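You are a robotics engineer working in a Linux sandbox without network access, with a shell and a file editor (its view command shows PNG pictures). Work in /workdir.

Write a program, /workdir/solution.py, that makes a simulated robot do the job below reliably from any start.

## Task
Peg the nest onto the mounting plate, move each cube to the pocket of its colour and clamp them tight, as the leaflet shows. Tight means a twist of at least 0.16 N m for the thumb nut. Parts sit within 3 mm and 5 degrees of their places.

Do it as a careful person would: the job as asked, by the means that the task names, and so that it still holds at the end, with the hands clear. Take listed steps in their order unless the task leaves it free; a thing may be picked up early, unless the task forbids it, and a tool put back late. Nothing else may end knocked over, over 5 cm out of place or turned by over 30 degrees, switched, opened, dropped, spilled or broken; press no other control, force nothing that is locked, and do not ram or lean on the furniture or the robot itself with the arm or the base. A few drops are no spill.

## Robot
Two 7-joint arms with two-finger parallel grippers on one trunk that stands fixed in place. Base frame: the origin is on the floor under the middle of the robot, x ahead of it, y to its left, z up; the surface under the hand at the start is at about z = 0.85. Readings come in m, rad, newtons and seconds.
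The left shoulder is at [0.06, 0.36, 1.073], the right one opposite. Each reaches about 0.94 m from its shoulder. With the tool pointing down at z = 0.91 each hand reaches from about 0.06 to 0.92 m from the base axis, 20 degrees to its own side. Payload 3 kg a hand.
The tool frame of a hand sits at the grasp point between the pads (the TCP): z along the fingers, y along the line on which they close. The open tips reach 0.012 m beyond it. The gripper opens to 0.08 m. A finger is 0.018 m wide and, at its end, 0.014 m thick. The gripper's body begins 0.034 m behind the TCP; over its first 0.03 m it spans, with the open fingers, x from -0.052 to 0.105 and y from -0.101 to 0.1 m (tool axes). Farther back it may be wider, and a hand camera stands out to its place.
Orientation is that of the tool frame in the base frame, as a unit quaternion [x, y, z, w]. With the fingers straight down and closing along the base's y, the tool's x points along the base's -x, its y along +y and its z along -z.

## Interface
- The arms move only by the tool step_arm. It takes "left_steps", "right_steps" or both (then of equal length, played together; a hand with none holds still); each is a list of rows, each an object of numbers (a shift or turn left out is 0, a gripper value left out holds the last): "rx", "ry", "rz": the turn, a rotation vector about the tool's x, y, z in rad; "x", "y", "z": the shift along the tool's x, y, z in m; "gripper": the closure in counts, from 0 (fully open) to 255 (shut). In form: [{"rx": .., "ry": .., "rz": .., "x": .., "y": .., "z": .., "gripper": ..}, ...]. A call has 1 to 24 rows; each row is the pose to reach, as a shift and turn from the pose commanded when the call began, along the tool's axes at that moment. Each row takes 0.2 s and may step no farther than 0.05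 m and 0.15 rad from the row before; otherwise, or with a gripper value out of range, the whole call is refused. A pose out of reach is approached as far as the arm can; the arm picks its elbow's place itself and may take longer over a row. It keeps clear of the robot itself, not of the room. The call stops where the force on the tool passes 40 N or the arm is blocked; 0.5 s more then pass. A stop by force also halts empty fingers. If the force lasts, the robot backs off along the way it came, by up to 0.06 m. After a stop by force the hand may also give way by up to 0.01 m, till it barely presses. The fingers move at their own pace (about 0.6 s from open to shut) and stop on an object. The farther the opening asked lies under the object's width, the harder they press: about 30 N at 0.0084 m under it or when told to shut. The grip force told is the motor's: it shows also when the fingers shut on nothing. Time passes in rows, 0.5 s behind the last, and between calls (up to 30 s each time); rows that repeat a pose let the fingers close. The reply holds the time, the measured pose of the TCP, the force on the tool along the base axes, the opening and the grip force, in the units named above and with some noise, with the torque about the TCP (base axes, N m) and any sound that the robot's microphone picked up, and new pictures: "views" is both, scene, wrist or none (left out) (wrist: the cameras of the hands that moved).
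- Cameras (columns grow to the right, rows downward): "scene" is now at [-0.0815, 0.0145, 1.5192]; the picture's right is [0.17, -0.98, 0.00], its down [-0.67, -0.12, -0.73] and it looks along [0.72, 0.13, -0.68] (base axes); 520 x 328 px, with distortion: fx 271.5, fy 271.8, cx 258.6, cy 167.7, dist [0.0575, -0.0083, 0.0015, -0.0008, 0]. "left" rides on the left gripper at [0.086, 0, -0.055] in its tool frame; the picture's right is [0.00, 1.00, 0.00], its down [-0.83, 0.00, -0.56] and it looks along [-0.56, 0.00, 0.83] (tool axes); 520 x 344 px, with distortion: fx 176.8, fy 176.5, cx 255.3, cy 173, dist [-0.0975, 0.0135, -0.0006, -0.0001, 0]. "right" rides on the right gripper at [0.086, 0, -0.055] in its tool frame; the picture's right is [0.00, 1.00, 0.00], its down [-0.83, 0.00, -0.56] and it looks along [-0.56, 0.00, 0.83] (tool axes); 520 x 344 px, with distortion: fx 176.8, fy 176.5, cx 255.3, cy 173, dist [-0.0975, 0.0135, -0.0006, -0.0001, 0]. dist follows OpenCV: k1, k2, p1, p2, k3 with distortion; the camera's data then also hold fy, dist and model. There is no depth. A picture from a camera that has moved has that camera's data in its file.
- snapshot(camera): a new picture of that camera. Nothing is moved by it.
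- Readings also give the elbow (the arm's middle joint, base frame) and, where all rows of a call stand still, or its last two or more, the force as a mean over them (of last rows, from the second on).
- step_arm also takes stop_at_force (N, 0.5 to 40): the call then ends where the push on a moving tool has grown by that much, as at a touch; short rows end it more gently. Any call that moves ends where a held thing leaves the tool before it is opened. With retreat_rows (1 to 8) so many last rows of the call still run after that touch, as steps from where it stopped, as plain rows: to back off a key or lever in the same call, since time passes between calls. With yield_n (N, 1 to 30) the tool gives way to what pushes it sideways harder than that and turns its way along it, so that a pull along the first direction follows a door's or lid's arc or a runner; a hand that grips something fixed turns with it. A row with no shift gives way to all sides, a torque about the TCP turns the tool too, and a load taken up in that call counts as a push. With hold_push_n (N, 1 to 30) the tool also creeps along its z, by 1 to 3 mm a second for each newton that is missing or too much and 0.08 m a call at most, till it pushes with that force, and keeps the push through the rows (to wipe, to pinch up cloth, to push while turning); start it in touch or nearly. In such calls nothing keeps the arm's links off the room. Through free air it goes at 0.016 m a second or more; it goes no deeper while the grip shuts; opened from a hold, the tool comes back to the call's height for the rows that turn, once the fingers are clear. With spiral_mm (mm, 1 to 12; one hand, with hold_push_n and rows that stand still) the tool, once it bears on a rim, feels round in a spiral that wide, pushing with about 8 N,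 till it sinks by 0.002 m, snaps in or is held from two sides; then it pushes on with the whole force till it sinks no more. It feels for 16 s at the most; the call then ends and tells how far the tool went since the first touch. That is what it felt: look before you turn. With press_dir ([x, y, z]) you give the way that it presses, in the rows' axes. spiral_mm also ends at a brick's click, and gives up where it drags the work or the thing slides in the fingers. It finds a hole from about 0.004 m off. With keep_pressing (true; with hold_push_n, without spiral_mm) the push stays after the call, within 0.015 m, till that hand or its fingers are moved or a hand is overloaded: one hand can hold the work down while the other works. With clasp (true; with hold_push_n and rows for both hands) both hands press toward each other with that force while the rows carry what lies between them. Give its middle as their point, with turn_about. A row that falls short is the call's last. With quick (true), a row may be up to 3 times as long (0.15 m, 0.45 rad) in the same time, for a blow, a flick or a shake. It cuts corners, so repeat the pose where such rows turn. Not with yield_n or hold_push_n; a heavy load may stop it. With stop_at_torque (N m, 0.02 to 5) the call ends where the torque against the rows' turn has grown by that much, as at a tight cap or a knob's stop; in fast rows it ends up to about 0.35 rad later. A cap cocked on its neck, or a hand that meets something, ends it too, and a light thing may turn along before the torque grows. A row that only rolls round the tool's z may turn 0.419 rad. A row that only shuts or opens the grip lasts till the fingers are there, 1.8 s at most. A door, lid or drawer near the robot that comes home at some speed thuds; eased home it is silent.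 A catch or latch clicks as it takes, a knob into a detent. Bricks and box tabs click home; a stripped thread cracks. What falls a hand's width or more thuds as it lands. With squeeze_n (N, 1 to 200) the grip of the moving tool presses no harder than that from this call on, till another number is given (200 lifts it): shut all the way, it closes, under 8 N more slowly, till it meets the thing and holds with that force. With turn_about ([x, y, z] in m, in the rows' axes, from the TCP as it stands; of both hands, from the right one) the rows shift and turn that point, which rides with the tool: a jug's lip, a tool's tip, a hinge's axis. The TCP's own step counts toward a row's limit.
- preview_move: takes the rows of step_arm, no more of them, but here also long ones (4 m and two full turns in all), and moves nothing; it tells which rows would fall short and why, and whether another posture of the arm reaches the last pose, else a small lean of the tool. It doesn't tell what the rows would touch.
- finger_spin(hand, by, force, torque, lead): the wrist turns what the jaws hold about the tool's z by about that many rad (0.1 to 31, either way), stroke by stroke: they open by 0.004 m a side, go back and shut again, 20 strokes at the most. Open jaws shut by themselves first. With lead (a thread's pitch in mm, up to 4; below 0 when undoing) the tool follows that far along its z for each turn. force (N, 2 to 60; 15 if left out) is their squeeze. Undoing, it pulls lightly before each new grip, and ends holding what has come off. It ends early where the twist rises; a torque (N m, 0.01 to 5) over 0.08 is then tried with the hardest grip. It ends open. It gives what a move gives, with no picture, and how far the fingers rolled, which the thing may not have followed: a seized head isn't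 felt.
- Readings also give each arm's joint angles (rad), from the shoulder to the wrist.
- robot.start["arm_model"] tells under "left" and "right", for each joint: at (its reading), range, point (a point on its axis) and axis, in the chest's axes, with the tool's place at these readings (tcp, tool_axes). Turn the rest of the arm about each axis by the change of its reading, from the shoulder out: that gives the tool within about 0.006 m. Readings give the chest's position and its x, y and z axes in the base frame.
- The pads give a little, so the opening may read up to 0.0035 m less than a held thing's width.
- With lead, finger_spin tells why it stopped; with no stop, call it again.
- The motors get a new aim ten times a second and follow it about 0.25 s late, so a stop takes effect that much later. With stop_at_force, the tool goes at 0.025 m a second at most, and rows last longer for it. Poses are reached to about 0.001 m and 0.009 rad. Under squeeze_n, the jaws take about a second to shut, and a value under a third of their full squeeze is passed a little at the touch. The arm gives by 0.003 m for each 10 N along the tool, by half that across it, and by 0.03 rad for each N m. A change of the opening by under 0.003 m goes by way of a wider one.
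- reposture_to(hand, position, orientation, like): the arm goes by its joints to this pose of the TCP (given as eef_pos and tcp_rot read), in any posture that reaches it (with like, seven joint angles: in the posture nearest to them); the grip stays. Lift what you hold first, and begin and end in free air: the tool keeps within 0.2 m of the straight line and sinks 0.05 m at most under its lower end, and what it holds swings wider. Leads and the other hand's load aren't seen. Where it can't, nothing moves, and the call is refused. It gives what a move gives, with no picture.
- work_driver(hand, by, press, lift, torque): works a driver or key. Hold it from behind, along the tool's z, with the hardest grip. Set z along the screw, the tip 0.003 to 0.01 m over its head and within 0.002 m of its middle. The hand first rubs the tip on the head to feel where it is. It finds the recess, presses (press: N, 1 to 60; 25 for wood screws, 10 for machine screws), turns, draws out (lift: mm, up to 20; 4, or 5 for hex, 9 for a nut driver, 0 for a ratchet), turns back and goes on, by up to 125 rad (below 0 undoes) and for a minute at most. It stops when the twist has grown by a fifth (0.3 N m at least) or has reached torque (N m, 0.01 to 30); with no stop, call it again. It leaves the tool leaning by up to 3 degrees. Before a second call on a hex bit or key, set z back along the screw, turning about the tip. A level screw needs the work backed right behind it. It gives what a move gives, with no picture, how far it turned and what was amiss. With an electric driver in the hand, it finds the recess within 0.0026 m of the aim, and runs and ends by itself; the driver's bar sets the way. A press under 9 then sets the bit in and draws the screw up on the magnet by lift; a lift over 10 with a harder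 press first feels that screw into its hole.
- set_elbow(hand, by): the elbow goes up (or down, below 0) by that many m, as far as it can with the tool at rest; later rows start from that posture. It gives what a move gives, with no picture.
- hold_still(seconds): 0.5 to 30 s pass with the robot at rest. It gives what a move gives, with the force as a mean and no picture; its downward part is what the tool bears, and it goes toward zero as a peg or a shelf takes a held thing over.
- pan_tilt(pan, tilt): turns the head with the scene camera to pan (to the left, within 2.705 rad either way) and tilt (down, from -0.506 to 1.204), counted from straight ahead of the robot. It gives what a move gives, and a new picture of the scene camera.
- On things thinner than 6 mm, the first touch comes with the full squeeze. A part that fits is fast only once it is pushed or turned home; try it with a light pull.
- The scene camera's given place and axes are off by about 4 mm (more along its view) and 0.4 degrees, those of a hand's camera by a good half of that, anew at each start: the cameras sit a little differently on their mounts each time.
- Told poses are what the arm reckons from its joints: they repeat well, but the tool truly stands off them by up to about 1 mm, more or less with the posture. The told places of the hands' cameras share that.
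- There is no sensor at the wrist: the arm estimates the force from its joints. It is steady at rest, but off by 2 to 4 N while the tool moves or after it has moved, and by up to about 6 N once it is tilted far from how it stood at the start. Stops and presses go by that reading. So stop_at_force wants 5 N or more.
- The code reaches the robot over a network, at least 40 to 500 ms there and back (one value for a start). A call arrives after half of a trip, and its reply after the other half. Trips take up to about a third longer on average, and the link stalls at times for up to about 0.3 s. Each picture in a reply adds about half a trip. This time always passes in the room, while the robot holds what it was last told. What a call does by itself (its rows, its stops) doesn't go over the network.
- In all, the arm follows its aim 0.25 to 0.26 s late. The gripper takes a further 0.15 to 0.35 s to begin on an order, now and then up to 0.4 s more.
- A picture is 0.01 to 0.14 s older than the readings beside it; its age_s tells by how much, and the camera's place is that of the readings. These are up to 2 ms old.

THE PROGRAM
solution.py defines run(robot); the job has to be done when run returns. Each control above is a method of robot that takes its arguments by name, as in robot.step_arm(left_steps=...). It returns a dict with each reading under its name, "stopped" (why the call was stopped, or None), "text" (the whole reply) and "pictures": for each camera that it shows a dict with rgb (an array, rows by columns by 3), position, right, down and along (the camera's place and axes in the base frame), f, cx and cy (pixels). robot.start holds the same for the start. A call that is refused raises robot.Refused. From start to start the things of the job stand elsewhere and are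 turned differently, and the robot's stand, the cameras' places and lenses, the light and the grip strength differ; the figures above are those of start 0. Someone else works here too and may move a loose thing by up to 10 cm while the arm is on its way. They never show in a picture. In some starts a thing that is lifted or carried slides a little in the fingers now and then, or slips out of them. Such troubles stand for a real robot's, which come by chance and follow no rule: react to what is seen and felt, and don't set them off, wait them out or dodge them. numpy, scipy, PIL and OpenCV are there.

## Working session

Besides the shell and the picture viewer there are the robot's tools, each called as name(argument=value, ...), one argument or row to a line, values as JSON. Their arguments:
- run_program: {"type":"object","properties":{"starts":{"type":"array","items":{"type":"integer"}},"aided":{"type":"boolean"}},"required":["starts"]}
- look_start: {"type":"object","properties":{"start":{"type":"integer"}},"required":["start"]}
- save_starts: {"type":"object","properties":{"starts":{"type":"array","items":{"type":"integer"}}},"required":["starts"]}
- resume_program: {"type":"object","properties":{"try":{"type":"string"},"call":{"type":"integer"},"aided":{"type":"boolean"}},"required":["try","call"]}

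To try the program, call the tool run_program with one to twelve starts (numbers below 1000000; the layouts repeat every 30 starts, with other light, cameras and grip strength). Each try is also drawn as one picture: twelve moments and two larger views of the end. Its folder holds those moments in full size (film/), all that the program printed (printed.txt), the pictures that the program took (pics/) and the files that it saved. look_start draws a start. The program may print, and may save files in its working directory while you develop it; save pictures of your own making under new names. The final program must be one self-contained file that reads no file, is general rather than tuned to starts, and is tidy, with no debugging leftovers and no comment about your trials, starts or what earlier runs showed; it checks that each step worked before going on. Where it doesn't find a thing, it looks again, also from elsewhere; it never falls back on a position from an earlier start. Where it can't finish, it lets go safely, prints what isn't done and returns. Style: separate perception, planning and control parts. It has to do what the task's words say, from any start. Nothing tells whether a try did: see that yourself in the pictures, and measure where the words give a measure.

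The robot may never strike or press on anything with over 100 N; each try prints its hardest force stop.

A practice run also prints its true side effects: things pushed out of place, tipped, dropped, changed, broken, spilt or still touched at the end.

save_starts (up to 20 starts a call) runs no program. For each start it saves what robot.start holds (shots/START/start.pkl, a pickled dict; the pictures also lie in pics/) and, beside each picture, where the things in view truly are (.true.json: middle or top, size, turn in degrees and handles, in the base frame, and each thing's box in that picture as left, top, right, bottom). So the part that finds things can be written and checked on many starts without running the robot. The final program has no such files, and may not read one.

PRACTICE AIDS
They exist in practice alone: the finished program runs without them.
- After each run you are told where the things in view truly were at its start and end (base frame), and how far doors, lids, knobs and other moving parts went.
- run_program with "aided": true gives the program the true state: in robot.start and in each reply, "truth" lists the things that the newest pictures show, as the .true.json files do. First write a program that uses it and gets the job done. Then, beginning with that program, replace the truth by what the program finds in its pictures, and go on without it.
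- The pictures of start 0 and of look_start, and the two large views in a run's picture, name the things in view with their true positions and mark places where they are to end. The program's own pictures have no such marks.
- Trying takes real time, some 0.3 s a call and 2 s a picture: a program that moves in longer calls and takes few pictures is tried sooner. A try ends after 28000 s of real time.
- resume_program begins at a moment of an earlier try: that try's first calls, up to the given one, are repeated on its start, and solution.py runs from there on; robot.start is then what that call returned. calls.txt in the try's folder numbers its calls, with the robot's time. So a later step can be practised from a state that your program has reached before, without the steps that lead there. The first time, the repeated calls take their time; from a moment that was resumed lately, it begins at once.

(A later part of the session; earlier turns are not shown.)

View /workdir/runs/039_start211/film.png

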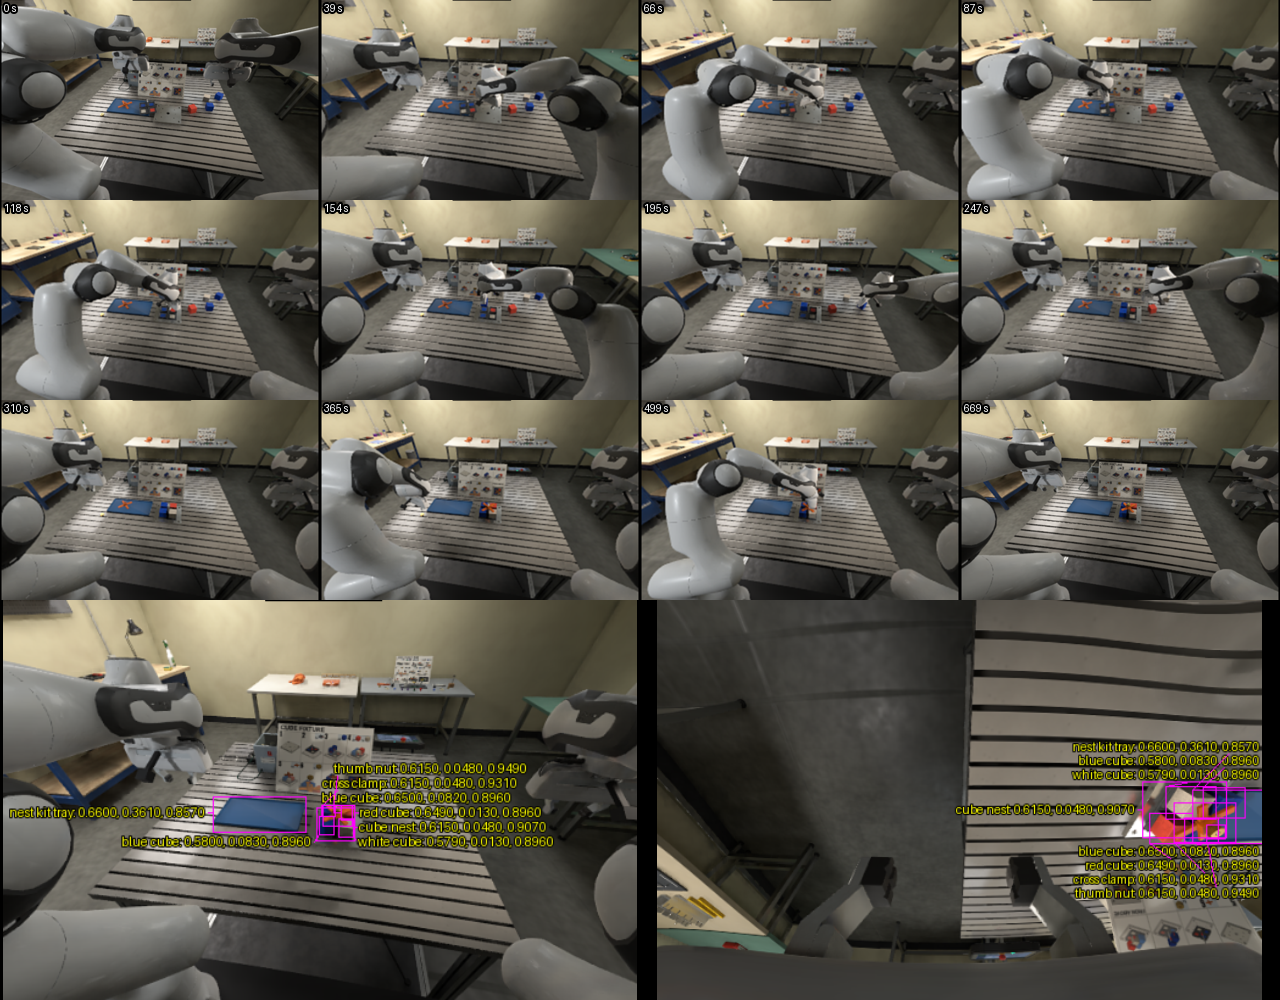

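```bash
cd /workdir; cat runs/039_start211/printed.txt; echo ------; cat runs/039_start202/printed.txt; cmp solution.py runs/039_start211/solution.py && echo same
```

```text
The thumb nut bears a twist of 0.54 N m and stands -0.1 mm over the clamp.
The fixture is built and clamped tight.
------
Trying again: the thumb nut does not lie in the fingers as it should
Trying again: the fingers did not close on the thumb nut as they should
Trying again: the thumb nut is not where it was
Trying again: there is no way to take the thumb nut
Trying again: the thumb nut is not where it was
Trying again: there is no way to take the thumb nut
The thumb nut bears a twist of 0.46 N m and stands 0.2 mm over the clamp.
The fixture is built and clamped tight.
same
```

```bash
cd /workdir; cat dev/parts/10_head.py dev/parts/20_models.py; cat dev/parts/80_job.py
```

```text
"""Build the cube fixture as its leaflet shows.

The nest is pegged onto the mounting plate, the blue, red and white cubes go
into their pockets, the cross clamp goes over the post and the thumb nut is
spun on and tightened.

Perception fits solid models of the parts to the pictures of the hand cameras,
planning picks grasps that are in reach and clear of everything else, control
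turns poses into rows for the arms, and the job ties these together and checks
each step.  Units are m, rad and N; a pose is a 4 x 4 matrix.
"""
import contextlib
import itertools
import math
from dataclasses import dataclass, replace

import cv2
import numpy as np
from scipy.optimize import least_squares
from scipy.spatial.transform import Rotation

# --------------------------------------------------------------------------
# Geometry
# --------------------------------------------------------------------------

QUARTER = math.pi / 2
UP = np.array([0.0, 0.0, 1.0])


def turn(vector):
    return Rotation.from_rotvec(vector).as_matrix()


def turn_vector(rotation):
    return Rotation.from_matrix(rotation).as_rotvec()


def frame(position=(0, 0, 0), rotation=np.eye(3)):
    pose = np.eye(4)
    pose[:3, :3], pose[:3, 3] = rotation, position
    return pose


def upright(x=0.0, y=0.0, z=0.0, yaw=0.0):
    return frame((x, y, z), turn(UP * yaw))


def inverse(pose):
    return frame(-pose[:3, :3].T @ pose[:3, 3], pose[:3, :3].T)


def transform(pose, points):
    return np.asarray(points, float) @ pose[:3, :3].T + pose[:3, 3]


def shifted(pose, offset):
    return frame(pose[:3, 3] + offset, pose[:3, :3])


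def raised(pose, height):
    return shifted(pose, UP * height)


def wrap(angle, period=2 * math.pi):
    return (angle + period / 2) % period - period / 2


def yaw_of(pose):
    return math.atan2(pose[1, 0] - pose[0, 1], pose[0, 0] + pose[1, 1])


def tilt_of(pose):
    return math.acos(np.clip(pose[2, 2], -1, 1))


def levelled(pose):
    return upright(*pose[:3, 3], yaw_of(pose))


def flat_distance(a, b):
    return float(np.linalg.norm(a[:2, 3] - b[:2, 3]))


def unit(vectors):
    return vectors / np.maximum(np.linalg.norm(vectors, axis=-1, keepdims=True), 1e-12)


@dataclass(frozen=True)
class Solid:
    """A box, or a cylinder about its z, given by its middle and half sizes."""
    pose: np.ndarray
    half: np.ndarray
    paint: str = "other"
    round: bool = False
    traced: bool = False

    def moved(self, pose):
        return replace(self, pose=pose @ self.pose)


def box(x, y, z, paint="other", traced=False, yaw=0.0):
    """A box from its spans; a single number stands for a span of that width about 0."""
    spans = np.array([(-s / 2, s / 2) if np.isscalar(s) else sorted(s) for s in (x, y, z)])
    pose = upright(yaw=yaw) @ frame(spans.mean(1))
    return Solid(pose, np.ptp(spans, axis=1) / 2, paint, False, traced)


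def cylinder(diameter, z, paint, traced=False, at=(0, 0)):
    solid = box(diameter, diameter, z, paint, traced).moved(upright(*at))
    return replace(solid, round=True)


def placed(solids, pose):
    return [solid.moved(pose) for solid in solids]


# --------------------------------------------------------------------------
# The parts and the hand
# --------------------------------------------------------------------------

TABLE_Z = 0.85
PLATE_WIDTH, PLATE_HEIGHT, PEG_OFFSET, PEG_LENGTH = 0.2, 0.015, 0.0468, 0.0095
POCKET_OFFSET, PATCH_WIDTH = 0.0355, 0.037
FLOOR_Z, POCKET_Z, RIM_Z, POST_Z, STUD_Z = 0.005, 0.006, 0.014, 0.073, 0.093    # over the nest's underside
POST_WIDTH, STUD_LEAD_IN, THREAD_PITCH_MM = 0.012, 0.008, 1.25
CUBE_SIZE = 0.0497
CLAMP_Z, HUB_WIDTH, HUB_HEIGHT, ARM_HEIGHT = POCKET_Z + 0.05, 0.028, 0.02, 0.006
NUT_WIDTH, NUT_HEIGHT, BOSS_WIDTH, BOSS_HEIGHT = 0.027, 0.0158, 0.014, 0.0053
SKIN = 0.0002

# In the order of the leaflet, as seen from the robot: x away from it, y to its left.
POCKETS = (("blue", 1, 1), ("blue", -1, 1), ("red", 1, -1), ("white", -1, -1))
CORNERS = tuple(itertools.product((-1, 1), repeat=2))
PLATE_HOLES = ([(0.0232, (0, 0))] + [(0.0052, (0, s * 0.055)) for s in (-1, 1)]
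               + [(0.0072, (i * PEG_OFFSET, j * PEG_OFFSET)) for i, j in CORNERS])

PAINTS = {"blue": (0.25, 0.5, 1.2), "red": (1.4, 0.55, 0.5), "white": (1.3, 1.3, 1.3),
          "orange": (1.3, 0.7, 0.35), "gold": (0.8, 0.65, 0.25), "steel": (1.0, 1.0, 1.0),
          "dark": (0.3, 0.3, 0.3), "tray": (0.3, 0.55, 0.85)}


@dataclass(frozen=True, eq=False)
class Part:
    """A kind of thing.  Its origin is the middle of its underside (the plate: of its top)."""
    name: str
    solids: list                # what it looks like
    hull: list                  # the room that it takes
    period: float = QUARTER     # the turn about z after which it looks the same


def nest_solids():
    solids = [box(0.132, 0.132, (0, FLOOR_Z), "dark"),
              box(POST_WIDTH, POST_WIDTH, (RIM_Z, POST_Z - 0.002), traced=True, yaw=QUARTER / 2),
              cylinder(0.008, (POST_Z - 0.002, STUD_Z), "other")]
    for colour, i, j in POCKETS:
        pocket = [box(PATCH_WIDTH, PATCH_WIDTH, (FLOOR_Z, FLOOR_Z + SKIN), colour, traced=True)]
        pocket += [box((0.026, 0.0285), 0.057, (FLOOR_Z, RIM_Z), "dark", yaw=k * QUARTER)
                   for k in range(4)]
        solids += placed(pocket, upright(i * POCKET_OFFSET, j * POCKET_OFFSET))
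    return solids


def solid_part(name, body, marks=(), period=QUARTER):
    return Part(name, body + list(marks), body, period)


PLATE = solid_part("mounting plate", [box(PLATE_WIDTH, PLATE_WIDTH, (-PLATE_HEIGHT, -SKIN), "steel")],
                   [cylinder(d, (-SKIN, 0), "dark", True, at) for d, at in PLATE_HOLES], math.pi)
NEST = Part("nest", nest_solids(),
            [box(0.132, 0.132, (-PEG_LENGTH, RIM_Z)),
             box(POST_WIDTH, POST_WIDTH, (RIM_Z, STUD_Z), yaw=QUARTER / 2)], 2 * math.pi)
CUBES = {colour: solid_part(colour + " cube", [box(CUBE_SIZE, CUBE_SIZE, (0, CUBE_SIZE), colour, True)])
         for colour in ("blue", "red", "white")}
CLAMP = solid_part("cross clamp",
                   [box(0.12, 0.016, (0, ARM_HEIGHT), "orange", True, k * QUARTER) for k in range(2)]
                   + [box(HUB_WIDTH, HUB_WIDTH, (0, HUB_HEIGHT), "orange", True)],
                   [box(0.0128, 0.0128, (HUB_HEIGHT, HUB_HEIGHT + SKIN), "dark", True)])
NUT = solid_part("thumb nut",
                 [cylinder(NUT_WIDTH, (BOSS_HEIGHT, NUT_HEIGHT), "gold", True),
                  cylinder(BOSS_WIDTH, (0, BOSS_HEIGHT), "gold", True)],
                 [cylinder(0.0084, (z, z + SKIN), "dark", True) for z in (-SKIN, NUT_HEIGHT)], QUARTER / 4)
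TRAY = solid_part("tray",
                  [box(0.164, 0.334, (0, 0.004), "tray", True)]
                  + [box((s * 0.082, s * 0.085), 0.34, (0, 0.014), "tray", True) for s in (-1, 1)]
                  + [box(0.17, (s * 0.167, s * 0.17), (0, 0.014), "tray", True) for s in (-1, 1)], period=math.pi)

# A nut that has tumbled rests in another stance; these are its poses in the frames of those stances.
KNURL_Z = (NUT_HEIGHT + BOSS_HEIGHT) / 2
ON_RIM = frame((-KNURL_Z, 0, NUT_WIDTH / 2), turn((0, QUARTER, 0)))
UPTURNED = frame((0, 0, NUT_HEIGHT), turn((math.pi, 0, 0)))
NUT_ON_RIM, UPTURNED_NUT = (replace(NUT, solids=placed(NUT.solids, pose), hull=placed(NUT.hull, pose))
                            for pose in (ON_RIM, UPTURNED))
NUTS = (NUT, NUT_ON_RIM, UPTURNED_NUT)


def kind(part):
    return NUT if part in NUTS else part


TABLE = box(3.0, 3.0, (TABLE_Z - 0.1, TABLE_Z))
# The leaflet's stand and the screw feeder behind the plate, in the plate's frame.
BACKDROP = [box((0, side * 0.012), 0.43, (-0.29, 0.004)).moved(frame((0.31, 0.09, 0.25), turn((0, side * 0.35, 0))))
            for side in (-1, 1)] + [box((0.34, 0.56), (0.28, 0.5), (-PLATE_HEIGHT, 0.15))]

FULL_GAP, TIP_REACH = 0.08, 0.012
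HAND_BODY = [box(0.05, 0.206, (-0.11, -0.034)), box((-0.052, -0.025), 0.034, (-0.082, -0.045)),
             box((0.073, 0.111), 0.036, (-0.084, -0.048)), box((0.02, 0.09), 0.012, (-0.1, -0.07)),
             box(0.09, 0.09, (-0.26, -0.11)), box(0.13, 0.13, (-0.155, -0.11))]
FOREARM = box((-0.25, 0.05), 0.18, 0.115)                       # about the wrist, x along the forearm
ROLLED_FOREARM = cylinder(0.3, (-0.3, -0.17), "other")          # in the tool's frame


def jaw_sweep(gap, width):
    """The room through which the finger tips pass in shutting on a thing."""
    return [box(0.019, (side * width / 2, side * gap / 2), (-0.006, TIP_REACH)) for side in (-1, 1)]


def finger_solids(gap):
    profile = ((0.019, 0.0, 0.0155, -0.006, TIP_REACH), (0.022, 0.009, 0.021, -0.016, -0.006),
               (0.025, 0.011, 0.027, -0.036, -0.016))
    return [box(width, (side * (gap / 2 + inner), side * (gap / 2 + outer)), (back, front), "finger")
            for side in (-1, 1) for width, inner, outer, back, front in profile]


# --------------------------------------------------------------------------
# The job
# --------------------------------------------------------------------------

MOST_MOVES, MOST_SETBACKS, MOST_KNOCKS = 60, 12, 3
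TIGHT_NM = 0.16
# The tool's places for a view of the table: ahead of the robot, and out to the arm's own side.
POSTS = ((0.45, 0.48), (0.62, 0.22), (0.45, 0.1), (0.68, 0.45), (0.35, 0.3))


@dataclass
class Load:
    """A thing in a hand."""
    hand: Hand
    thing: Thing
    grip: Grip
    held: np.ndarray    # its pose in the tool's frame
    seat: Seat          # None if it is only to be moved aside
    chances: int        # how often it may still be tried at its seat with this grasp

    @property
    def pose(self):
        return self.hand.pose @ self.held

    @property
    def hold(self):
        return inverse(self.held)

    @property
    def plumb(self):
        """Whether the thing stands upright under a tool that points about straight down."""
        return self.held[2, 2] < -math.cos(MOST_FITTING_LEAN)


class Job:
    def __init__(self, robot):
        self.scene = Scene()
        self.hands = {arm: Hand(robot, arm) for arm in ARMS}
        self.load = None
        self.knocks = 0
        self.tight = False

    # Moving about

    def travel(self, hand, goal, gap=None):
        """Go to a pose once the other hand has made room."""
        for other in self.hands.values():
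            if other is not hand and flat_distance(other.pose, other.arm.post(*POSTS[0])) > 0.05:
                self.park(other)
        self.go(hand, goal, gap)

    def go(self, hand, goal, gap=None):
        """Go to a pose over everything that is in the way."""
        carried = placed(self.load.thing.part.hull, self.load.held) if self.load and self.load.hand is hand else []
        widest = max(hand.gap, gap or 0)
        poses = route(hand.arm, hand.aim, goal, widest, carried, self.scene.hulls(), self.scene.backdrop)
        if poses is None:
            raise Trouble("there is no free way for the %s hand" % hand.side)
        if not hand.glide(poses, None if gap is None else closure(gap)):
            reason = hand.reply["stopped"] or "out of reach"
            if "force" in reason:
                self.knocks += 1
                hand.glide_to(raised(hand.aim, 0.04))
            raise Trouble("the %s hand did not arrive (%s)" % (hand.side, reason))

    def park(self, hand):
        self.go(hand, hand.arm.post(*POSTS[0]))

    # Looking

    def view_from(self, arm, tool, gap=FULL_GAP):
        self.travel(self.hands[arm], tool, gap)
        return self.hands[arm].look()

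    def survey(self):
        """Find the plate and whatever else shows from above."""
        scene, views = self.scene, []
        for post in POSTS:
            views = [self.view_from(arm, arm.post(*post)) for arm in ARMS] + views
            if len(views) > 2 and any(scene.search(scene.plate, view) for view in views):
                break
        else:
            raise Trouble("the mounting plate is not to be seen")
        for thing in [scene.tray] + scene.parts:
            side = 1 if thing in scene.cubes else 0
            any(scene.search(thing, view) for view in views[side::2] + views[1 - side::2])
        return True

    def calibrate(self, arm):
        """Set a hand's camera right by views of the plate; the first hand also places the plate."""
        plate, hand, views, poses = self.scene.plate, self.hands[arm], [], []
        for yaw, pitch in ((-1.2, 0), (0, 0), (0, 0.3), (1.0, 0), (2.3, 0)):
            tool = viewpoint(arm, plate.pose[:3, 3], -arm.sign * yaw, 0.19, self.scene.obstacles(), pitch)
            if tool is not None:
                view = self.view_from(arm, tool)
                if matches := find(PLATE, view, around(plate.pose, 0.12), others=self.scene.screens(plate)):
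                    views.append(view)
                    poses.append(max(matches, key=lambda match: match.quality).pose)
        if len(views) < 2:
            raise Trouble("the %s camera does not make out the mounting plate" % hand.side)
        correction, seen = calibrate(views, poses)
        if not any(other.correction.any() for other in self.hands.values()):
            plate.put(seen)
        hand.adjust(correction, plate.pose[:3, 3] - seen[:3, 3])
        return True

    def hunt(self, thing):
        """Look for a thing round where it was last, and then all over the table, till two views bear it out."""
        scene, near, doubtful = self.scene, [], []
        if thing.pose is not None:
            near = lookouts(ARMS, upright(*thing.pose[:2, 3], TABLE_Z), 0.3, scene.obstacles())[:3]
        for arm, tool in near + [(arm, arm.post(*post)) for post in POSTS for arm in ARMS]:
            view = self.view_from(arm, tool)
            if sightings := scene.sightings(thing, view):
                best = max(sightings, key=lambda s: s.quality - any(flat_distance(s.pose, d) < 0.02 for d in doubtful))
                thing.put(best.pose, best.part)
                views = (self.view_from(*look) for look in second_looks(view, best.pose, scene.obstacles()))
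                if any(scene.locate(thing, sightings, [view, second]) for second in views):
                    return
                thing.known = False
                doubtful.append(best.pose)
        raise Trouble("the %s is not to be seen" % thing.part.name)

    def approach(self, thing, grasp):
        """Look at a thing from the side and then from over its grasp, and measure it."""
        scene, planned, views = self.scene, thing.pose, []
        hover = backed_off(planned @ grasp.hold, VIEW_CENTRE)
        aside = [tool for _, tool in lookouts([grasp.arm], planned, 0.2, scene.obstacles())
                 if 0.8 < abs(wrap(yaw_of(tool @ TOOL_DOWN) - yaw_of(hover @ TOOL_DOWN))) < 2.2]
        for tool in aside[:1] + [hover]:
            view = self.view_from(grasp.arm, tool, grasp.opening)
            views.append(view)
            scene.follow_up(view)
            if flat_distance(thing.pose, planned) > 0.02:
                raise Trouble("the %s is not where it was" % thing.part.name)
        if not (scene.measure(thing, views) or scene.measure(thing, views[-1:])):
            thing.known = False
            raise Trouble("the %s is not where it was" % thing.part.name)

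    def check_load(self):
        """See how the thing lies in the fingers now."""
        load, hand = self.load, self.load.hand
        view = hand.look()
        match = fit_from(SLIDES, load.thing.part, load.pose, [view], IN_HAND, GOOD_FIT, reach=6.0,
                         axes=hand.pose[:3, :3], lit=False)
        if match.quality < CONFIRMED:
            raise Trouble("the %s does not lie in the fingers as it should" % load.thing.part.name)
        load.held = inverse(hand.pose) @ match.pose
        return view

    # Choosing

    def plan(self, thing, seat, arms=ARMS, without=None):
        """A grasp that brings a thing to its seat or nearer to it; without a seat, out of the way."""
        obstacles = self.scene.obstacles(thing, without)
        fits = seat and thing.part is seat.part
        grasp = plan_fitting(arms, thing.part, thing.pose, seat.pose, seat.hover, obstacles) if fits else None
        return grasp or plan_relay(arms, thing.part, thing.pose, self.spots(thing, seat, obstacles), obstacles)

    def spots(self, thing, seat, obstacles):
        plate = self.scene.plate.pose
        return free_spots(thing.part, thing.pose, plate, seat.pose if seat else plate, obstacles)

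    def choose(self, seat):
        """The thing to take next, its grasp and its seat: one for this seat, or else one that is in its way."""
        loose, strays = [thing for thing in self.scene.loose if thing.known], self.scene.strays()
        for stray in strays:
            if not seat.wants(stray) and (grasp := self.plan(stray, None)):
                return stray, grasp, None
        things = strays or list(filter(seat.wants, loose))
        options = [(thing, grasp, seat) for thing in filter(seat.wants, things) if (grasp := self.plan(thing, seat))]
        if options:
            return min(options, key=lambda option: option[1].cost)
        for other in self.hindrances(things, loose):
            if grasp := self.plan(other, None):
                return other, grasp, None
        for thing in things:
            thing.known, thing.hemmed_in = False, True
        raise Trouble("there is no way to take the %s" % things[0].part.name)

    def hindrances(self, things, loose):
        """What may keep the fingers from some things: a neighbour, or what was last put on the fixture."""
        for thing, other in itertools.product(things, loose):
            if (other is not thing and flat_distance(thing.pose, other.pose) < 0.25
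                    and self.plan(thing, None, without=other)):
                yield other
        if any(stray.hemmed_in for stray in self.scene.strays()):
            yield from [seat.thing for seat in self.scene.seats[1:] if seat.thing is not None][-1:]

    # Handling

    def reach_for(self, thing, grasp):
        """Bring the open fingers down round a thing that was just measured."""
        hand, tool = self.hands[grasp.arm], thing.pose @ grasp.hold
        self.travel(hand, backed_off(tool, VIEW_CENTRE), grasp.opening)
        if hand.glide_to(backed_off(tool, 0.045)) and hand.feel(tool, settle=SETTLE_ROWS):
            return
        if np.linalg.norm((hand.pose - tool)[:3, 3]) > 0.004:
            hand.glide_to(backed_off(tool, VIEW_CENTRE))
            raise Trouble("the fingers met something beside the %s" % thing.part.name)
        hand.glide_to(raised(hand.aim, 0.002))

    def pick(self, thing, grasp, seat):
        hand, grip = self.hands[grasp.arm], grasp.grip
        self.reach_for(thing, grasp)
        hand.shut()
        square = hand.gap < grip.width + 0.0015
        if not (hand.holds(grip.width) and (square or grip.most_skew)):
            hand.open(grasp.opening)
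            hand.glide_to(backed_off(hand.aim, VIEW_CENTRE))
            raise Trouble("the fingers did not close on the %s as they should" % thing.part.name)
        held = inverse(hand.pose) @ thing.pose @ grasp.hold @ grasp.held
        self.load = Load(hand, thing, grip, held, seat, 2 if seat and square else 0)
        thing.known = thing.hemmed_in = False

    def let_go(self, gap):
        load, self.load = self.load, None
        load.thing.put(levelled(load.pose))
        load.hand.open(gap)
        load.hand.glide_to(raised(load.hand.aim, VIEW_CENTRE))

    def deliver(self):
        """Fit the thing in the hand if its grasp allows that, else set it down for a better one."""
        load, seat = self.load, self.load.seat
        load.chances -= 1
        if load.chances >= 0 and load.plumb and load.thing.part is UPTURNED_NUT:
            self.hand_over()
        elif load.chances >= 0 and (goal := self.landing(alike(seat.part, seat.pose))) is not None:
            self.insert(goal)
        elif load.chances >= -2:
            self.set_down()
        else:
            self.lower_load()

    def landing(self, goals):
        load, seat = self.load, self.load.seat
        if load.plumb and load.thing.part is seat.part:
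            return best_landing(load.hand.arm, seat.part, load.hold, goals, seat.hover, self.scene.obstacles())
        return None

    def hand_over(self):
        """Turn the upturned nut over by passing it to the other hand, face to face."""
        load, grip = self.load, GRIPS[NUT]
        giver, taker = sorted(self.hands.values(), key=lambda hand: hand is not load.hand)
        ways = {hand: hand.arm.meeting(hand is giver) for hand in (giver, taker)}
        self.go(giver, ways[giver][0])
        self.go(taker, ways[taker][0], grip.openings[0])
        try:
            if not all(hand.tip_to(pose) for hand, pose in ((taker, ways[taker][1]), (giver, ways[giver][2]))):
                raise Trouble("the hands did not come to face each other")
            self.check_load()
            nut = load.pose @ UPTURNED
            tool = frame(transform(nut, UP * grip.heights[0]), ways[taker][2][:3, :3])
            taker.tip_to(backed_off(tool, 0.04))
            if not taker.follow(straight(taker.aim, tool, 0.004), SETTLE_ROWS, stop_at_force=TOUCH_N):
                raise Trouble("the hands met before the nut was between the fingers")
            taker.shut()
            if not taker.holds(grip.width):
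                raise Trouble("the other hand missed the nut")
            giver.open(grip.openings[0])
            load.thing.part = NUT
            self.load = Load(taker, load.thing, grip, inverse(upright(z=grip.heights[0]) @ TOOL_DOWN), load.seat, 2)
        finally:
            for hand in sorted(ways, key=lambda hand: hand is self.load.hand):
                if hand is not self.load.hand:
                    hand.open(grip.openings[0])
                hand.tip_to(ways[hand][1], 0.015)
                hand.tip_to(ways[hand][0])

    def set_down(self):
        load, hand, part = self.load, self.load.hand, self.load.thing.part
        obstacles = self.scene.obstacles()
        spots = self.spots(load.thing, load.seat, obstacles)
        goal = resting_place(hand.arm, part, load.pose, load.hold, spots, obstacles)
        if goal is None:
            raise Trouble("there is no room to set the %s down" % part.name)
        self.travel(hand, raised(goal, 0.03) @ load.hold)
        with contextlib.suppress(Trouble):
            self.check_load()
        if hand.feel(raised(goal, 0.008) @ load.hold):
            hand.feel(raised(goal, -0.006) @ load.hold, 0.0015)
        self.require_load()
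        self.let_go(load.grip.openings[0])

    def lower_load(self):
        """Put the thing in the hand down on whatever lies right under it."""
        load = self.load
        load.hand.feel(raised(load.hand.aim, TABLE_Z - load.pose[2, 3]))
        self.let_go(load.grip.openings[0])

    def insert(self, goal):
        load, hand, seat = self.load, self.load.hand, self.load.seat
        place = inverse(seat.pose) @ goal
        self.travel(hand, raised(goal, seat.hover) @ load.hold)
        view = self.check_load()
        self.scene.line_up(seat.base, view, placed(seat.part.solids, load.pose))
        goal = self.landing([seat.pose @ place])
        if goal is None:
            raise Trouble("the %s has shifted in the fingers" % seat.part.name)
        tool = goal @ load.hold
        if hand.glide_to(raised(tool, seat.depth + 0.005), 0.012):
            hand.feel(raised(tool, -0.003), 0.0015)
        self.require_load()
        if hand.pose[2, 3] - tool[2, 3] > 0.004:
            hand.feel_for_hole()
            self.require_load()
        if hand.pose[2, 3] - tool[2, 3] > 0.004:
            hand.glide_to(raised(hand.aim, tool[2, 3] + seat.hover - hand.aim[2, 3]), 0.01)
            raise Trouble("the %s does not go in" % seat.part.name)
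        self.let_go(load.grip.width + 0.006)
        match = fit(seat.part, goal, [hand.look()], SEATED_POSE, others=self.scene.screens(load.thing))
        load.thing.pose, load.thing.known = match.pose, match.quality >= CONFIRMED

    def require_load(self):
        if not self.load.hand.holds(self.load.grip.width):
            raise Trouble("the %s has slipped out of the fingers" % self.load.thing.part.name)

    def recover(self):
        """After trouble: note a thing that has left the fingers, and rise clear of it."""
        if self.load:
            hand, thing = self.load.hand, self.load.thing
            hand.wait()
            if not hand.holds(self.load.grip.width):
                thing.pose, self.load = self.load.pose, None
                hand.glide_to(raised(hand.aim, 0.06))

    def keep_trying(self, step, *arguments):
        """Repeat a step till it tells that it is done, unless trouble follows on trouble."""
        setbacks = 0
        for _ in range(MOST_MOVES):
            try:
                if step(*arguments):
                    return
                setbacks = 0
            except Trouble as trouble:
                self.recover()
                setbacks += 1
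                if setbacks >= MOST_SETBACKS or self.knocks >= MOST_KNOCKS:
                    raise
                print("Trying again:", trouble)
        raise Trouble("too many moves")

    # The steps

    def fetch(self, seat):
        """Take up a seat's part or what is in its way, unless a look shows the seat to be filled."""
        scene = self.scene
        for thing in scene.loose:
            if not thing.known and (seat.wants(thing) or thing.pose is not None):
                self.hunt(thing)
        if not scene.fill(seat):
            thing, grasp, goal = self.choose(seat)
            self.approach(thing, grasp)
            if not scene.fill(seat) and (grasp := self.plan(thing, goal, [grasp.arm])):
                self.pick(thing, grasp, goal)

    def tighten(self):
        """Spin the nut down and try its twist; whether it is tight on the clamp."""
        scene, nut, seat = self.scene, self.scene.nut, self.scene.seats[-1]
        options = [grasp for arm in ARMS for grasp in grasps(arm, NUT, levelled(nut.pose), scene.obstacles(nut))]
        if not options:
            raise Trouble("there is no way to get at the thumb nut")
        grasp = min(options, key=lambda grasp: grasp.cost)
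        hand = self.hands[grasp.arm]
        self.approach(nut, grasp)
        if not scene.fill(seat):
            raise Trouble("the thumb nut is not on the stud")
        self.reach_for(nut, grasp)
        start = hand.aim
        any(hand.spin() for _ in range(4))
        hand.open(grasp.opening)
        hand.unwind(0.7)
        twist = hand.wring() if flat_distance(hand.pose, start) < 0.004 else 0.0
        hand.open(grasp.opening)
        hand.glide_to(raised(hand.aim, VIEW_CENTRE))
        home = scene.clamp.pose[2, 3] + HUB_HEIGHT
        nut.put(raised(nut.pose, home - nut.pose[2, 3]))
        self.approach(nut, grasp)
        play = nut.pose[2, 3] - home
        print("The thumb nut bears a twist of %.2f N m and stands %.1f mm over the clamp." % (twist, 1000 * play))
        self.tight = twist > TIGHT_NM and play < 0.003
        return self.tight

    def advance(self):
        """Make the next move toward the finished fixture; whether it is finished."""
        if self.load is None:
            seat = self.scene.vacancy()
            if seat is None:
                return self.tighten()
            self.fetch(seat)
        if self.load is not None:
            self.deliver()
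        return False

    def finish(self):
        """Leave the hands empty and clear, and tell what is not done."""
        for release in (self.set_down, self.lower_load):
            with contextlib.suppress(Trouble):
                if self.load:
                    release()
        for hand in self.hands.values():
            with contextlib.suppress(Trouble):
                self.park(hand)
        self.scene.vacancy()
        undone = ["the %s is not in place" % seat.part.name for seat in self.scene.seats if seat.thing is None]
        undone += [] if self.tight else ["the thumb nut is not tight"]
        print("Not done: %s." % "; ".join(undone) if undone else "The fixture is built and clamped tight.")

    def run(self):
        try:
            self.keep_trying(self.survey)
            for arm in reversed(ARMS):
                self.keep_trying(self.calibrate, arm)
            self.keep_trying(self.advance)
        except Trouble as trouble:
            print("Giving up:", trouble)
        finally:
            self.finish()


def run(robot):
    Job(robot).run()
```

```bash
cd /workdir; wc -l runs/039_start211/calls.txt; cut -c1-200 runs/039_start211/calls.txt | tail -90; ls runs/039_start211/pics | tail -40
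```

```text
208 runs/039_start211/calls.txt
119 294.3 s snapshot
120 296.9 s step_arm
121 300.2 s step_arm
122 302.1 s step_arm
123 304.3 s step_arm
124 304.7 s snapshot
125 310.1 s step_arm
126 313.6 s step_arm
127 313.9 s snapshot
128 317.1 s step_arm
129 317.5 s snapshot
130 320.6 s step_arm
131 322.4 s step_arm
132 325.7 s step_arm
133 327.6 s step_arm
134 332.4 s step_arm
135 332.8 s snapshot
136 338.7 s step_arm
137 344.4 s step_arm
138 346.4 s step_arm
139 348.7 s step_arm
140 350.9 s step_arm
141 351.2 s snapshot
142 361.0 s step_arm
143 361.3 s snapshot
144 364.4 s step_arm
145 364.8 s snapshot
146 381.5 s step_arm
147 383.4 s step_arm
148 386.8 s step_arm
149 388.8 s step_arm
150 394.4 s step_arm
151 394.7 s snapshot
152 397.1 s step_arm
153 399.5 s step_arm
154 404.3 s step_arm
155 406.2 s step_arm
156 408.4 s step_arm
157 408.8 s snapshot
158 414.6 s step_arm
159 414.9 s snapshot
160 418.0 s step_arm
161 418.3 s snapshot
162 425.1 s step_arm
163 426.9 s step_arm
164 430.4 s step_arm
165 499.5 s finger_spin
166 564.0 s finger_spin
167 604.2 s finger_spin
168 606.1 s step_arm
169 610.9 s step_arm
170 612.1 s set_elbow
171 613.1 s step_arm
172 614.2 s step_arm
173 615.2 s step_arm
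174 616.3 s step_arm
175 617.3 s step_arm
176 618.4 s step_arm
177 620.3 s step_arm
178 621.4 s step_arm
179 622.4 s step_arm
180 623.5 s step_arm
181 624.5 s step_arm
182 625.5 s step_arm
183 626.6 s step_arm
184 627.7 s step_arm
185 628.7 s step_arm
186 629.8 s step_arm
187 630.8 s step_arm
188 631.9 s step_arm
189 632.9 s step_arm
190 634.0 s step_arm
191 635.0 s step_arm
192 636.1 s step_arm
193 637.1 s step_arm
194 638.2 s step_arm
195 639.3 s step_arm
196 640.4 s step_arm
197 641.4 s step_arm
198 642.5 s step_arm
199 643.5 s step_arm
200 644.6 s step_arm
201 646.2 s step_arm
202 648.5 s step_arm
203 652.8 s step_arm
204 653.1 s snapshot
205 656.2 s step_arm
206 656.5 s snapshot
207 667.5 s step_arm
208 669.1 s step_arm
121_right.json
121_right.png
123_right.json
123_right.png
130_right.json
130_right.png
136_right.json
136_right.png
138_right.json
138_right.png
141_right.json
141_right.png
149_right.json
149_right.png
154_right.json
154_right.png
158_left.json
158_left.png
160_left.json
160_left.png
167_left.json
167_left.png
174_left.json
174_left.png
176_left.json
176_left.png
178_left.json
178_left.png
186_left.json
186_left.png
193_left.json
193_left.png
195_left.json
195_left.png
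197_left.json
197_left.png
245_left.json
245_left.png
247_left.json
247_left.png
```

```bash
cd /workdir; cat dev/parts/70_control.py dev/parts/75_scene.py
```

```text
# --------------------------------------------------------------------------
# Control
# --------------------------------------------------------------------------

MAX_ROWS, SETTLE_ROWS = 24, 3
SHUT = 255
TOUCH_N = 8.0


class Trouble(Exception):
    """A step failed in a way that calls for a fresh look and another try."""


def closure(gap):
    return int(np.clip(round(SHUT * (1 - gap / FULL_GAP)), 0, SHUT))


def rows_to(start, poses):
    """Rows that take the tool from one pose through others."""
    steps = (inverse(start) @ pose for pose in poses)
    return [dict(zip(("x", "y", "z", "rx", "ry", "rz"), map(float, (*step[:3, 3], *turn_vector(step[:3, :3])))))
            for step in steps]


class Hand:
    """One arm with its gripper and camera."""

    def __init__(self, robot, arm):
        self.robot, self.arm, self.side = robot, arm, arm.side
        self.reply = robot.start
        self.correction = np.zeros(6)   # of the camera's mount
        self.bias = np.zeros(3)         # makes the places that the two arms reckon agree
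        self.aim = self.pose            # the pose last commanded, from which rows count

    @property
    def pose(self):
        rotation = Rotation.from_quat(self.reply[self.side + "_tcp_rot"]).as_matrix()
        return frame(self.reply[self.side + "_eef_pos"] + self.bias, rotation)

    @property
    def gap(self):
        return self.reply[self.side + "_finger_gap"]

    @property
    def twist(self):
        return self.reply[self.side + "_torque"][2]

    def adjust(self, correction, shift):
        self.correction, self.bias, self.aim = correction, self.bias + shift, shifted(self.aim, shift)

    def holds(self, width):
        return self.gap > width - 0.004

    def look(self):
        picture = self.robot.snapshot(camera=self.side)["pictures"][self.side]
        return View(picture, self.correction, self.bias, placed(finger_solids(self.gap) + HAND_BODY[:1], self.pose))

    def _order(self, control, **arguments):
        try:
            self.reply = control(**arguments)
        except self.robot.Refused as refusal:
            raise Trouble("the robot refused a move: %s" % refusal) from refusal

    def follow(self, poses, settle=0, gripper=None, **options):
        """Go through the poses; False if the call was stopped or the last pose was missed."""
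        poses = list(poses) or [self.aim]
        poses += poses[-1:] * settle
        while poses:
            count = len(poses) if len(poses) <= MAX_ROWS else min(MAX_ROWS, len(poses) - settle - 1)
            rows = rows_to(self.aim, poses[:count])
            if gripper is not None:
                rows[0]["gripper"] = gripper
            self._order(self.robot.step_arm, **{self.side + "_steps": rows}, **options)
            self.aim, poses = poses[count - 1], poses[count:]
            if self.reply["stopped"] or np.linalg.norm((self.aim - self.pose)[:3, 3]) > 0.008:
                self.aim = self.pose
                return False
        return True

    def glide(self, poses, gripper=None):
        """Go through free air and come to rest; there the measured pose tells what is commanded."""
        arrived = self.follow(poses, SETTLE_ROWS, gripper)
        error = inverse(self.aim) @ self.pose
        if np.linalg.norm(error[:3, 3]) > 0.0007 or np.linalg.norm(turn_vector(error[:3, :3])) > 0.004:
            self.aim = self.pose
        return arrived

    def glide_to(self, goal, step=0.02):
        return self.glide(self.arm.path(self.aim, goal, step))

    def tip_to(self, goal, step=0.03):
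        """Glide with the least turn, for poses in which the tool does not point down."""
        return self.glide(straight(self.aim, goal, step))

    def feel(self, goal, step=0.005, settle=0):
        """Move slowly and stop at a touch."""
        return self.follow(self.arm.path(self.aim, goal, step), settle, stop_at_force=TOUCH_N)

    def open(self, gap):
        self.follow([], settle=2, gripper=closure(gap))

    def shut(self):
        self.follow([], gripper=SHUT)

    def wait(self):
        self.follow([], settle=SETTLE_ROWS)

    def feel_for_hole(self):
        """Push down and feel round in a spiral till the held part sinks."""
        down = (-self.pose[2, :3]).tolist()
        self._order(self.robot.step_arm, **{self.side + "_steps": [{"z": 0.0}] * 5},
                    hold_push_n=10, spiral_mm=5, press_dir=down)
        self.aim = self.pose

    def spin(self):
        """Screw on what lies between the fingers; True once it has stopped the fingers."""
        self._order(self.robot.finger_spin, hand=self.side, by=31, force=25, torque=0.25, lead=THREAD_PITCH_MM)
        self.aim = self.pose
        return bool(self.reply["stopped"])

    def unwind(self, beyond):
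        """Roll back, the way that undoes a screw, to an angle beyond the last joint's middle; raise the elbow."""
        middle = np.mean(self.robot.start["arm_model"][self.side]["range"][-1])
        roll = self.arm.sign * (self.reply[self.side + "_joint angles"][-1] - middle) - beyond
        self.glide(self.aim @ upright(yaw=yaw) for yaw in np.linspace(0, roll, math.ceil(abs(roll) / 0.14) + 1))
        self._order(self.robot.set_elbow, hand=self.side, by=0.2)

    def _roll(self, step):
        self.follow([self.aim @ upright(yaw=step)])
        return self.twist

    def wring(self):
        """Turn a knurled nut on with the hardest grip; the twist at which the pads slip, or 0 if it follows them.

        Pads that slip round the nut are forced apart by each corner of its rim, and there they twist hardest.
        """
        idle = np.mean([self._roll(0.03) for _ in range(6)])
        self.shut()
        twists, gaps = [], []
        for count in range(36):
            twists.append(self._roll(0.06) - idle)
            gaps.append(self.gap)
            if count > 18 and gaps[-1] - min(gaps[-4:]) > 0.00055:
                return float(np.mean(sorted(twists)[-4:]))
        return 0.0


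# --------------------------------------------------------------------------
# What is known about the table
# --------------------------------------------------------------------------

# The levels over the table on which a dropped thing may lie, and the room that work on the fixture takes.
FIXTURE_LIFTS = PLATE_HEIGHT + np.array([0, POCKET_Z, RIM_Z, CLAMP_Z, CLAMP_Z + HUB_HEIGHT, STUD_Z - STUD_LEAD_IN])
FIXTURE_ROOM = [box(0.165, 0.165, (0, 0.2))]


@dataclass(eq=False)
class Thing:
    part: Part
    pose: np.ndarray = None     # where it is, or else where it was last
    known: bool = False
    seated: bool = False
    hemmed_in: bool = False     # whether no grasp was found for it as it lies

    def put(self, pose, stance=None):
        self.part, self.pose, self.known = stance or self.part, pose, True


@dataclass(eq=False)
class Seat:
    """Where a part goes."""
    part: Part
    base: Thing
    place: np.ndarray   # in the base's frame
    depth: float        # how far the part goes down between other parts
    thing: Thing = None

    @property
    def pose(self):
        return levelled(self.base.pose) @ self.place

    @property
    def hover(self):
        """The height from which the part is lined up."""
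        return self.depth + 0.04

    def wants(self, thing):
        return kind(thing.part) is self.part

    def takes(self, thing):
        """Whether a thing sits here as it should."""
        if thing.part is not self.part or not thing.known:
            return False
        error = inverse(self.pose) @ thing.pose
        aside, height = np.linalg.norm(error[:2, 3]), error[2, 3]
        if thing.part is NUT:
            return aside < 0.006 and HUB_HEIGHT - self.place[2, 3] - 0.004 < height < 0.004 and tilt_of(error) < 0.2
        return (aside < 0.003 and abs(height) < 0.004 and tilt_of(error) < 0.07
                and abs(wrap(yaw_of(error), self.part.period)) < 0.08)


class Scene:
    """The places of all things, kept up to date from views."""

    def __init__(self):
        self.plate, self.tray, self.nest, self.clamp, self.nut = map(Thing, (PLATE, TRAY, NEST, CLAMP, NUT))
        self.cubes = [Thing(CUBES[colour]) for colour, _, _ in POCKETS]
        self.parts = [self.nest, *self.cubes, self.clamp, self.nut]
        self.things = [self.plate, self.tray] + self.parts
        self.seats = [Seat(NEST, self.plate, upright(), PEG_LENGTH)]
        self.seats += [Seat(CUBES[colour], self.nest, upright(i * POCKET_OFFSET, j * POCKET_OFFSET, POCKET_Z),
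                            RIM_Z - POCKET_Z) for colour, i, j in POCKETS]
        self.seats += [Seat(CLAMP, self.nest, upright(z=CLAMP_Z, yaw=QUARTER / 2), STUD_Z - CLAMP_Z),
                       Seat(NUT, self.clamp, upright(z=STUD_Z - STUD_LEAD_IN - CLAMP_Z), STUD_LEAD_IN)]

    @property
    def loose(self):
        return [thing for thing in self.parts if not thing.seated]

    def _known(self, left_out):
        return [thing for thing in self.things if thing.known and thing not in left_out]

    @property
    def backdrop(self):
        return placed(BACKDROP, self.plate.pose) if self.plate.known else []

    def hulls(self, *left_out):
        return [solid for thing in self._known(left_out) for solid in placed(thing.part.hull, thing.pose)]

    def obstacles(self, *left_out):
        return self.backdrop + self.hulls(*left_out)

    def screens(self, thing):
        """What may hide a thing from a camera."""
        return self.obstacles(thing, self.plate, self.tray, self.nest)

    def strays(self):
        """Loose things that lie on the fixture, the highest first."""
        room = placed(FIXTURE_ROOM, self.plate.pose)
        things = [t for t in self.loose if t.known and clearance(placed(t.part.hull, t.pose), room) < 0]
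        return sorted(things, key=lambda thing: -thing.pose[2, 3])

    def _matches(self, thing, view, area, lift=0.0, askew=False):
        """Where a view shows a thing; places that others of its kind take do not count."""
        taken = [other.pose for other in self._known([thing]) if other.part is thing.part]
        return [match for match in find(kind(thing.part), view, area, lift, self.screens(thing), askew)
                if all(np.linalg.norm((match.pose - pose)[:3, 3]) > 0.035 for pose in taken)]

    def search(self, thing, view, area=WORK_AREA):
        """Look for a thing that lies flat in an area of the table."""
        matches = self._matches(thing, view, area)
        if matches:
            best = max(matches, key=lambda match: match.quality)
            thing.put(best.pose, best.part)
        return bool(matches)

    def sightings(self, thing, view):
        """Where a thing that has dropped may lie, on the table or on the fixture; one view leaves the level open."""
        levels = [(WORK_AREA, 0.0)] + [(around(self.plate.pose, 0.16), lift) for lift in FIXTURE_LIFTS]
        return [match for area, lift in levels for match in self._matches(thing, view, area, lift, True)]

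    def locate(self, thing, sightings, views):
        """Measure a thing at that one of its sightings which the last view bears out best."""
        screens = self.screens(thing)
        best = max(sightings, key=lambda s: s.quality * (0.1 + colour_share(s.part, s.pose, views[-1:], screens)))
        thing.put(best.pose, best.part)
        return self.measure(thing, views)

    def confirm(self, thing, view):
        """Whether a view shows a thing about where it was; its pose is refined."""
        match = fit(thing.part, thing.pose, [view], SEARCHES[thing.part].freedom, 6.0, others=self.screens(thing))
        if match.quality >= CONFIRMED:
            thing.put(match.pose)
        return match.quality >= CONFIRMED

    def measure(self, thing, views):
        """Take a thing's stance, height and tilt as well, from near views; the last of them must still show it."""
        screens = self.screens(thing)
        match = (fit_nut if thing.part in NUTS else fit_freely)(thing.part, thing.pose, views, others=screens)
        last = fit(match.part, match.pose, views[-1:], IN_PLACE, 2.0, others=screens)
        if min(match.quality, last.quality) < CONFIRMED:
            return False
        flat = tilt_of(match.pose) < (0.2 if match.part in NUTS else 0.03)
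        thing.put(levelled(match.pose) if flat else match.pose, match.part)
        self._measure_tray(thing, views)
        return True

    def _measure_tray(self, thing, views):
        """Place the tray better where its rim may be in the way of fingers that take a thing."""
        tray = self.tray
        if tray.known and clearance(placed(thing.part.hull, thing.pose), placed(TRAY.hull, tray.pose)) < 0.04:
            match = fit_from(SHIFTS, TRAY, tray.pose, views, NEARBY, 0.6, others=self.screens(tray), lit=False)
            if match.quality > 0.5:
                tray.put(match.pose)

    def follow_up(self, view):
        """Keep track of loose things near a camera, which someone may have moved."""
        for thing in self.loose:
            if (thing.known and np.linalg.norm(thing.pose[:3, 3] - view.eye) < 0.35
                    and view.sees(thing.pose[None, :3, 3]).all() and not self.confirm(thing, view)):
                self.search(thing, view, around(thing.pose, 0.18))

    def line_up(self, base, view, screens):
        """Refine the pose of what a part is about to go onto, by as much as a view shows of it."""
        if base is not self.plate:
            match = fit(base.part, base.pose, [view], IN_PLACE, 4.0, others=self.screens(base) + screens)
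            if match.quality >= CONFIRMED:
                base.put(match.pose)

    def fill(self, seat):
        """Whether a seat has its part; such a part is placed better by the seat than by a picture."""
        if seat.thing is not None and not seat.takes(seat.thing):
            seat.thing.seated, seat.thing = False, None
        for thing in self.loose:
            if seat.thing is None and seat.takes(thing):
                seat.thing, thing.seated = thing, True
                thing.put(levelled(thing.pose) if thing.part is NUT else seat.pose)
        return seat.thing is not None

    def vacancy(self):
        """The first seat that lacks its part; None if all are filled."""
        return next((seat for seat in self.seats if not self.fill(seat)), None)
```

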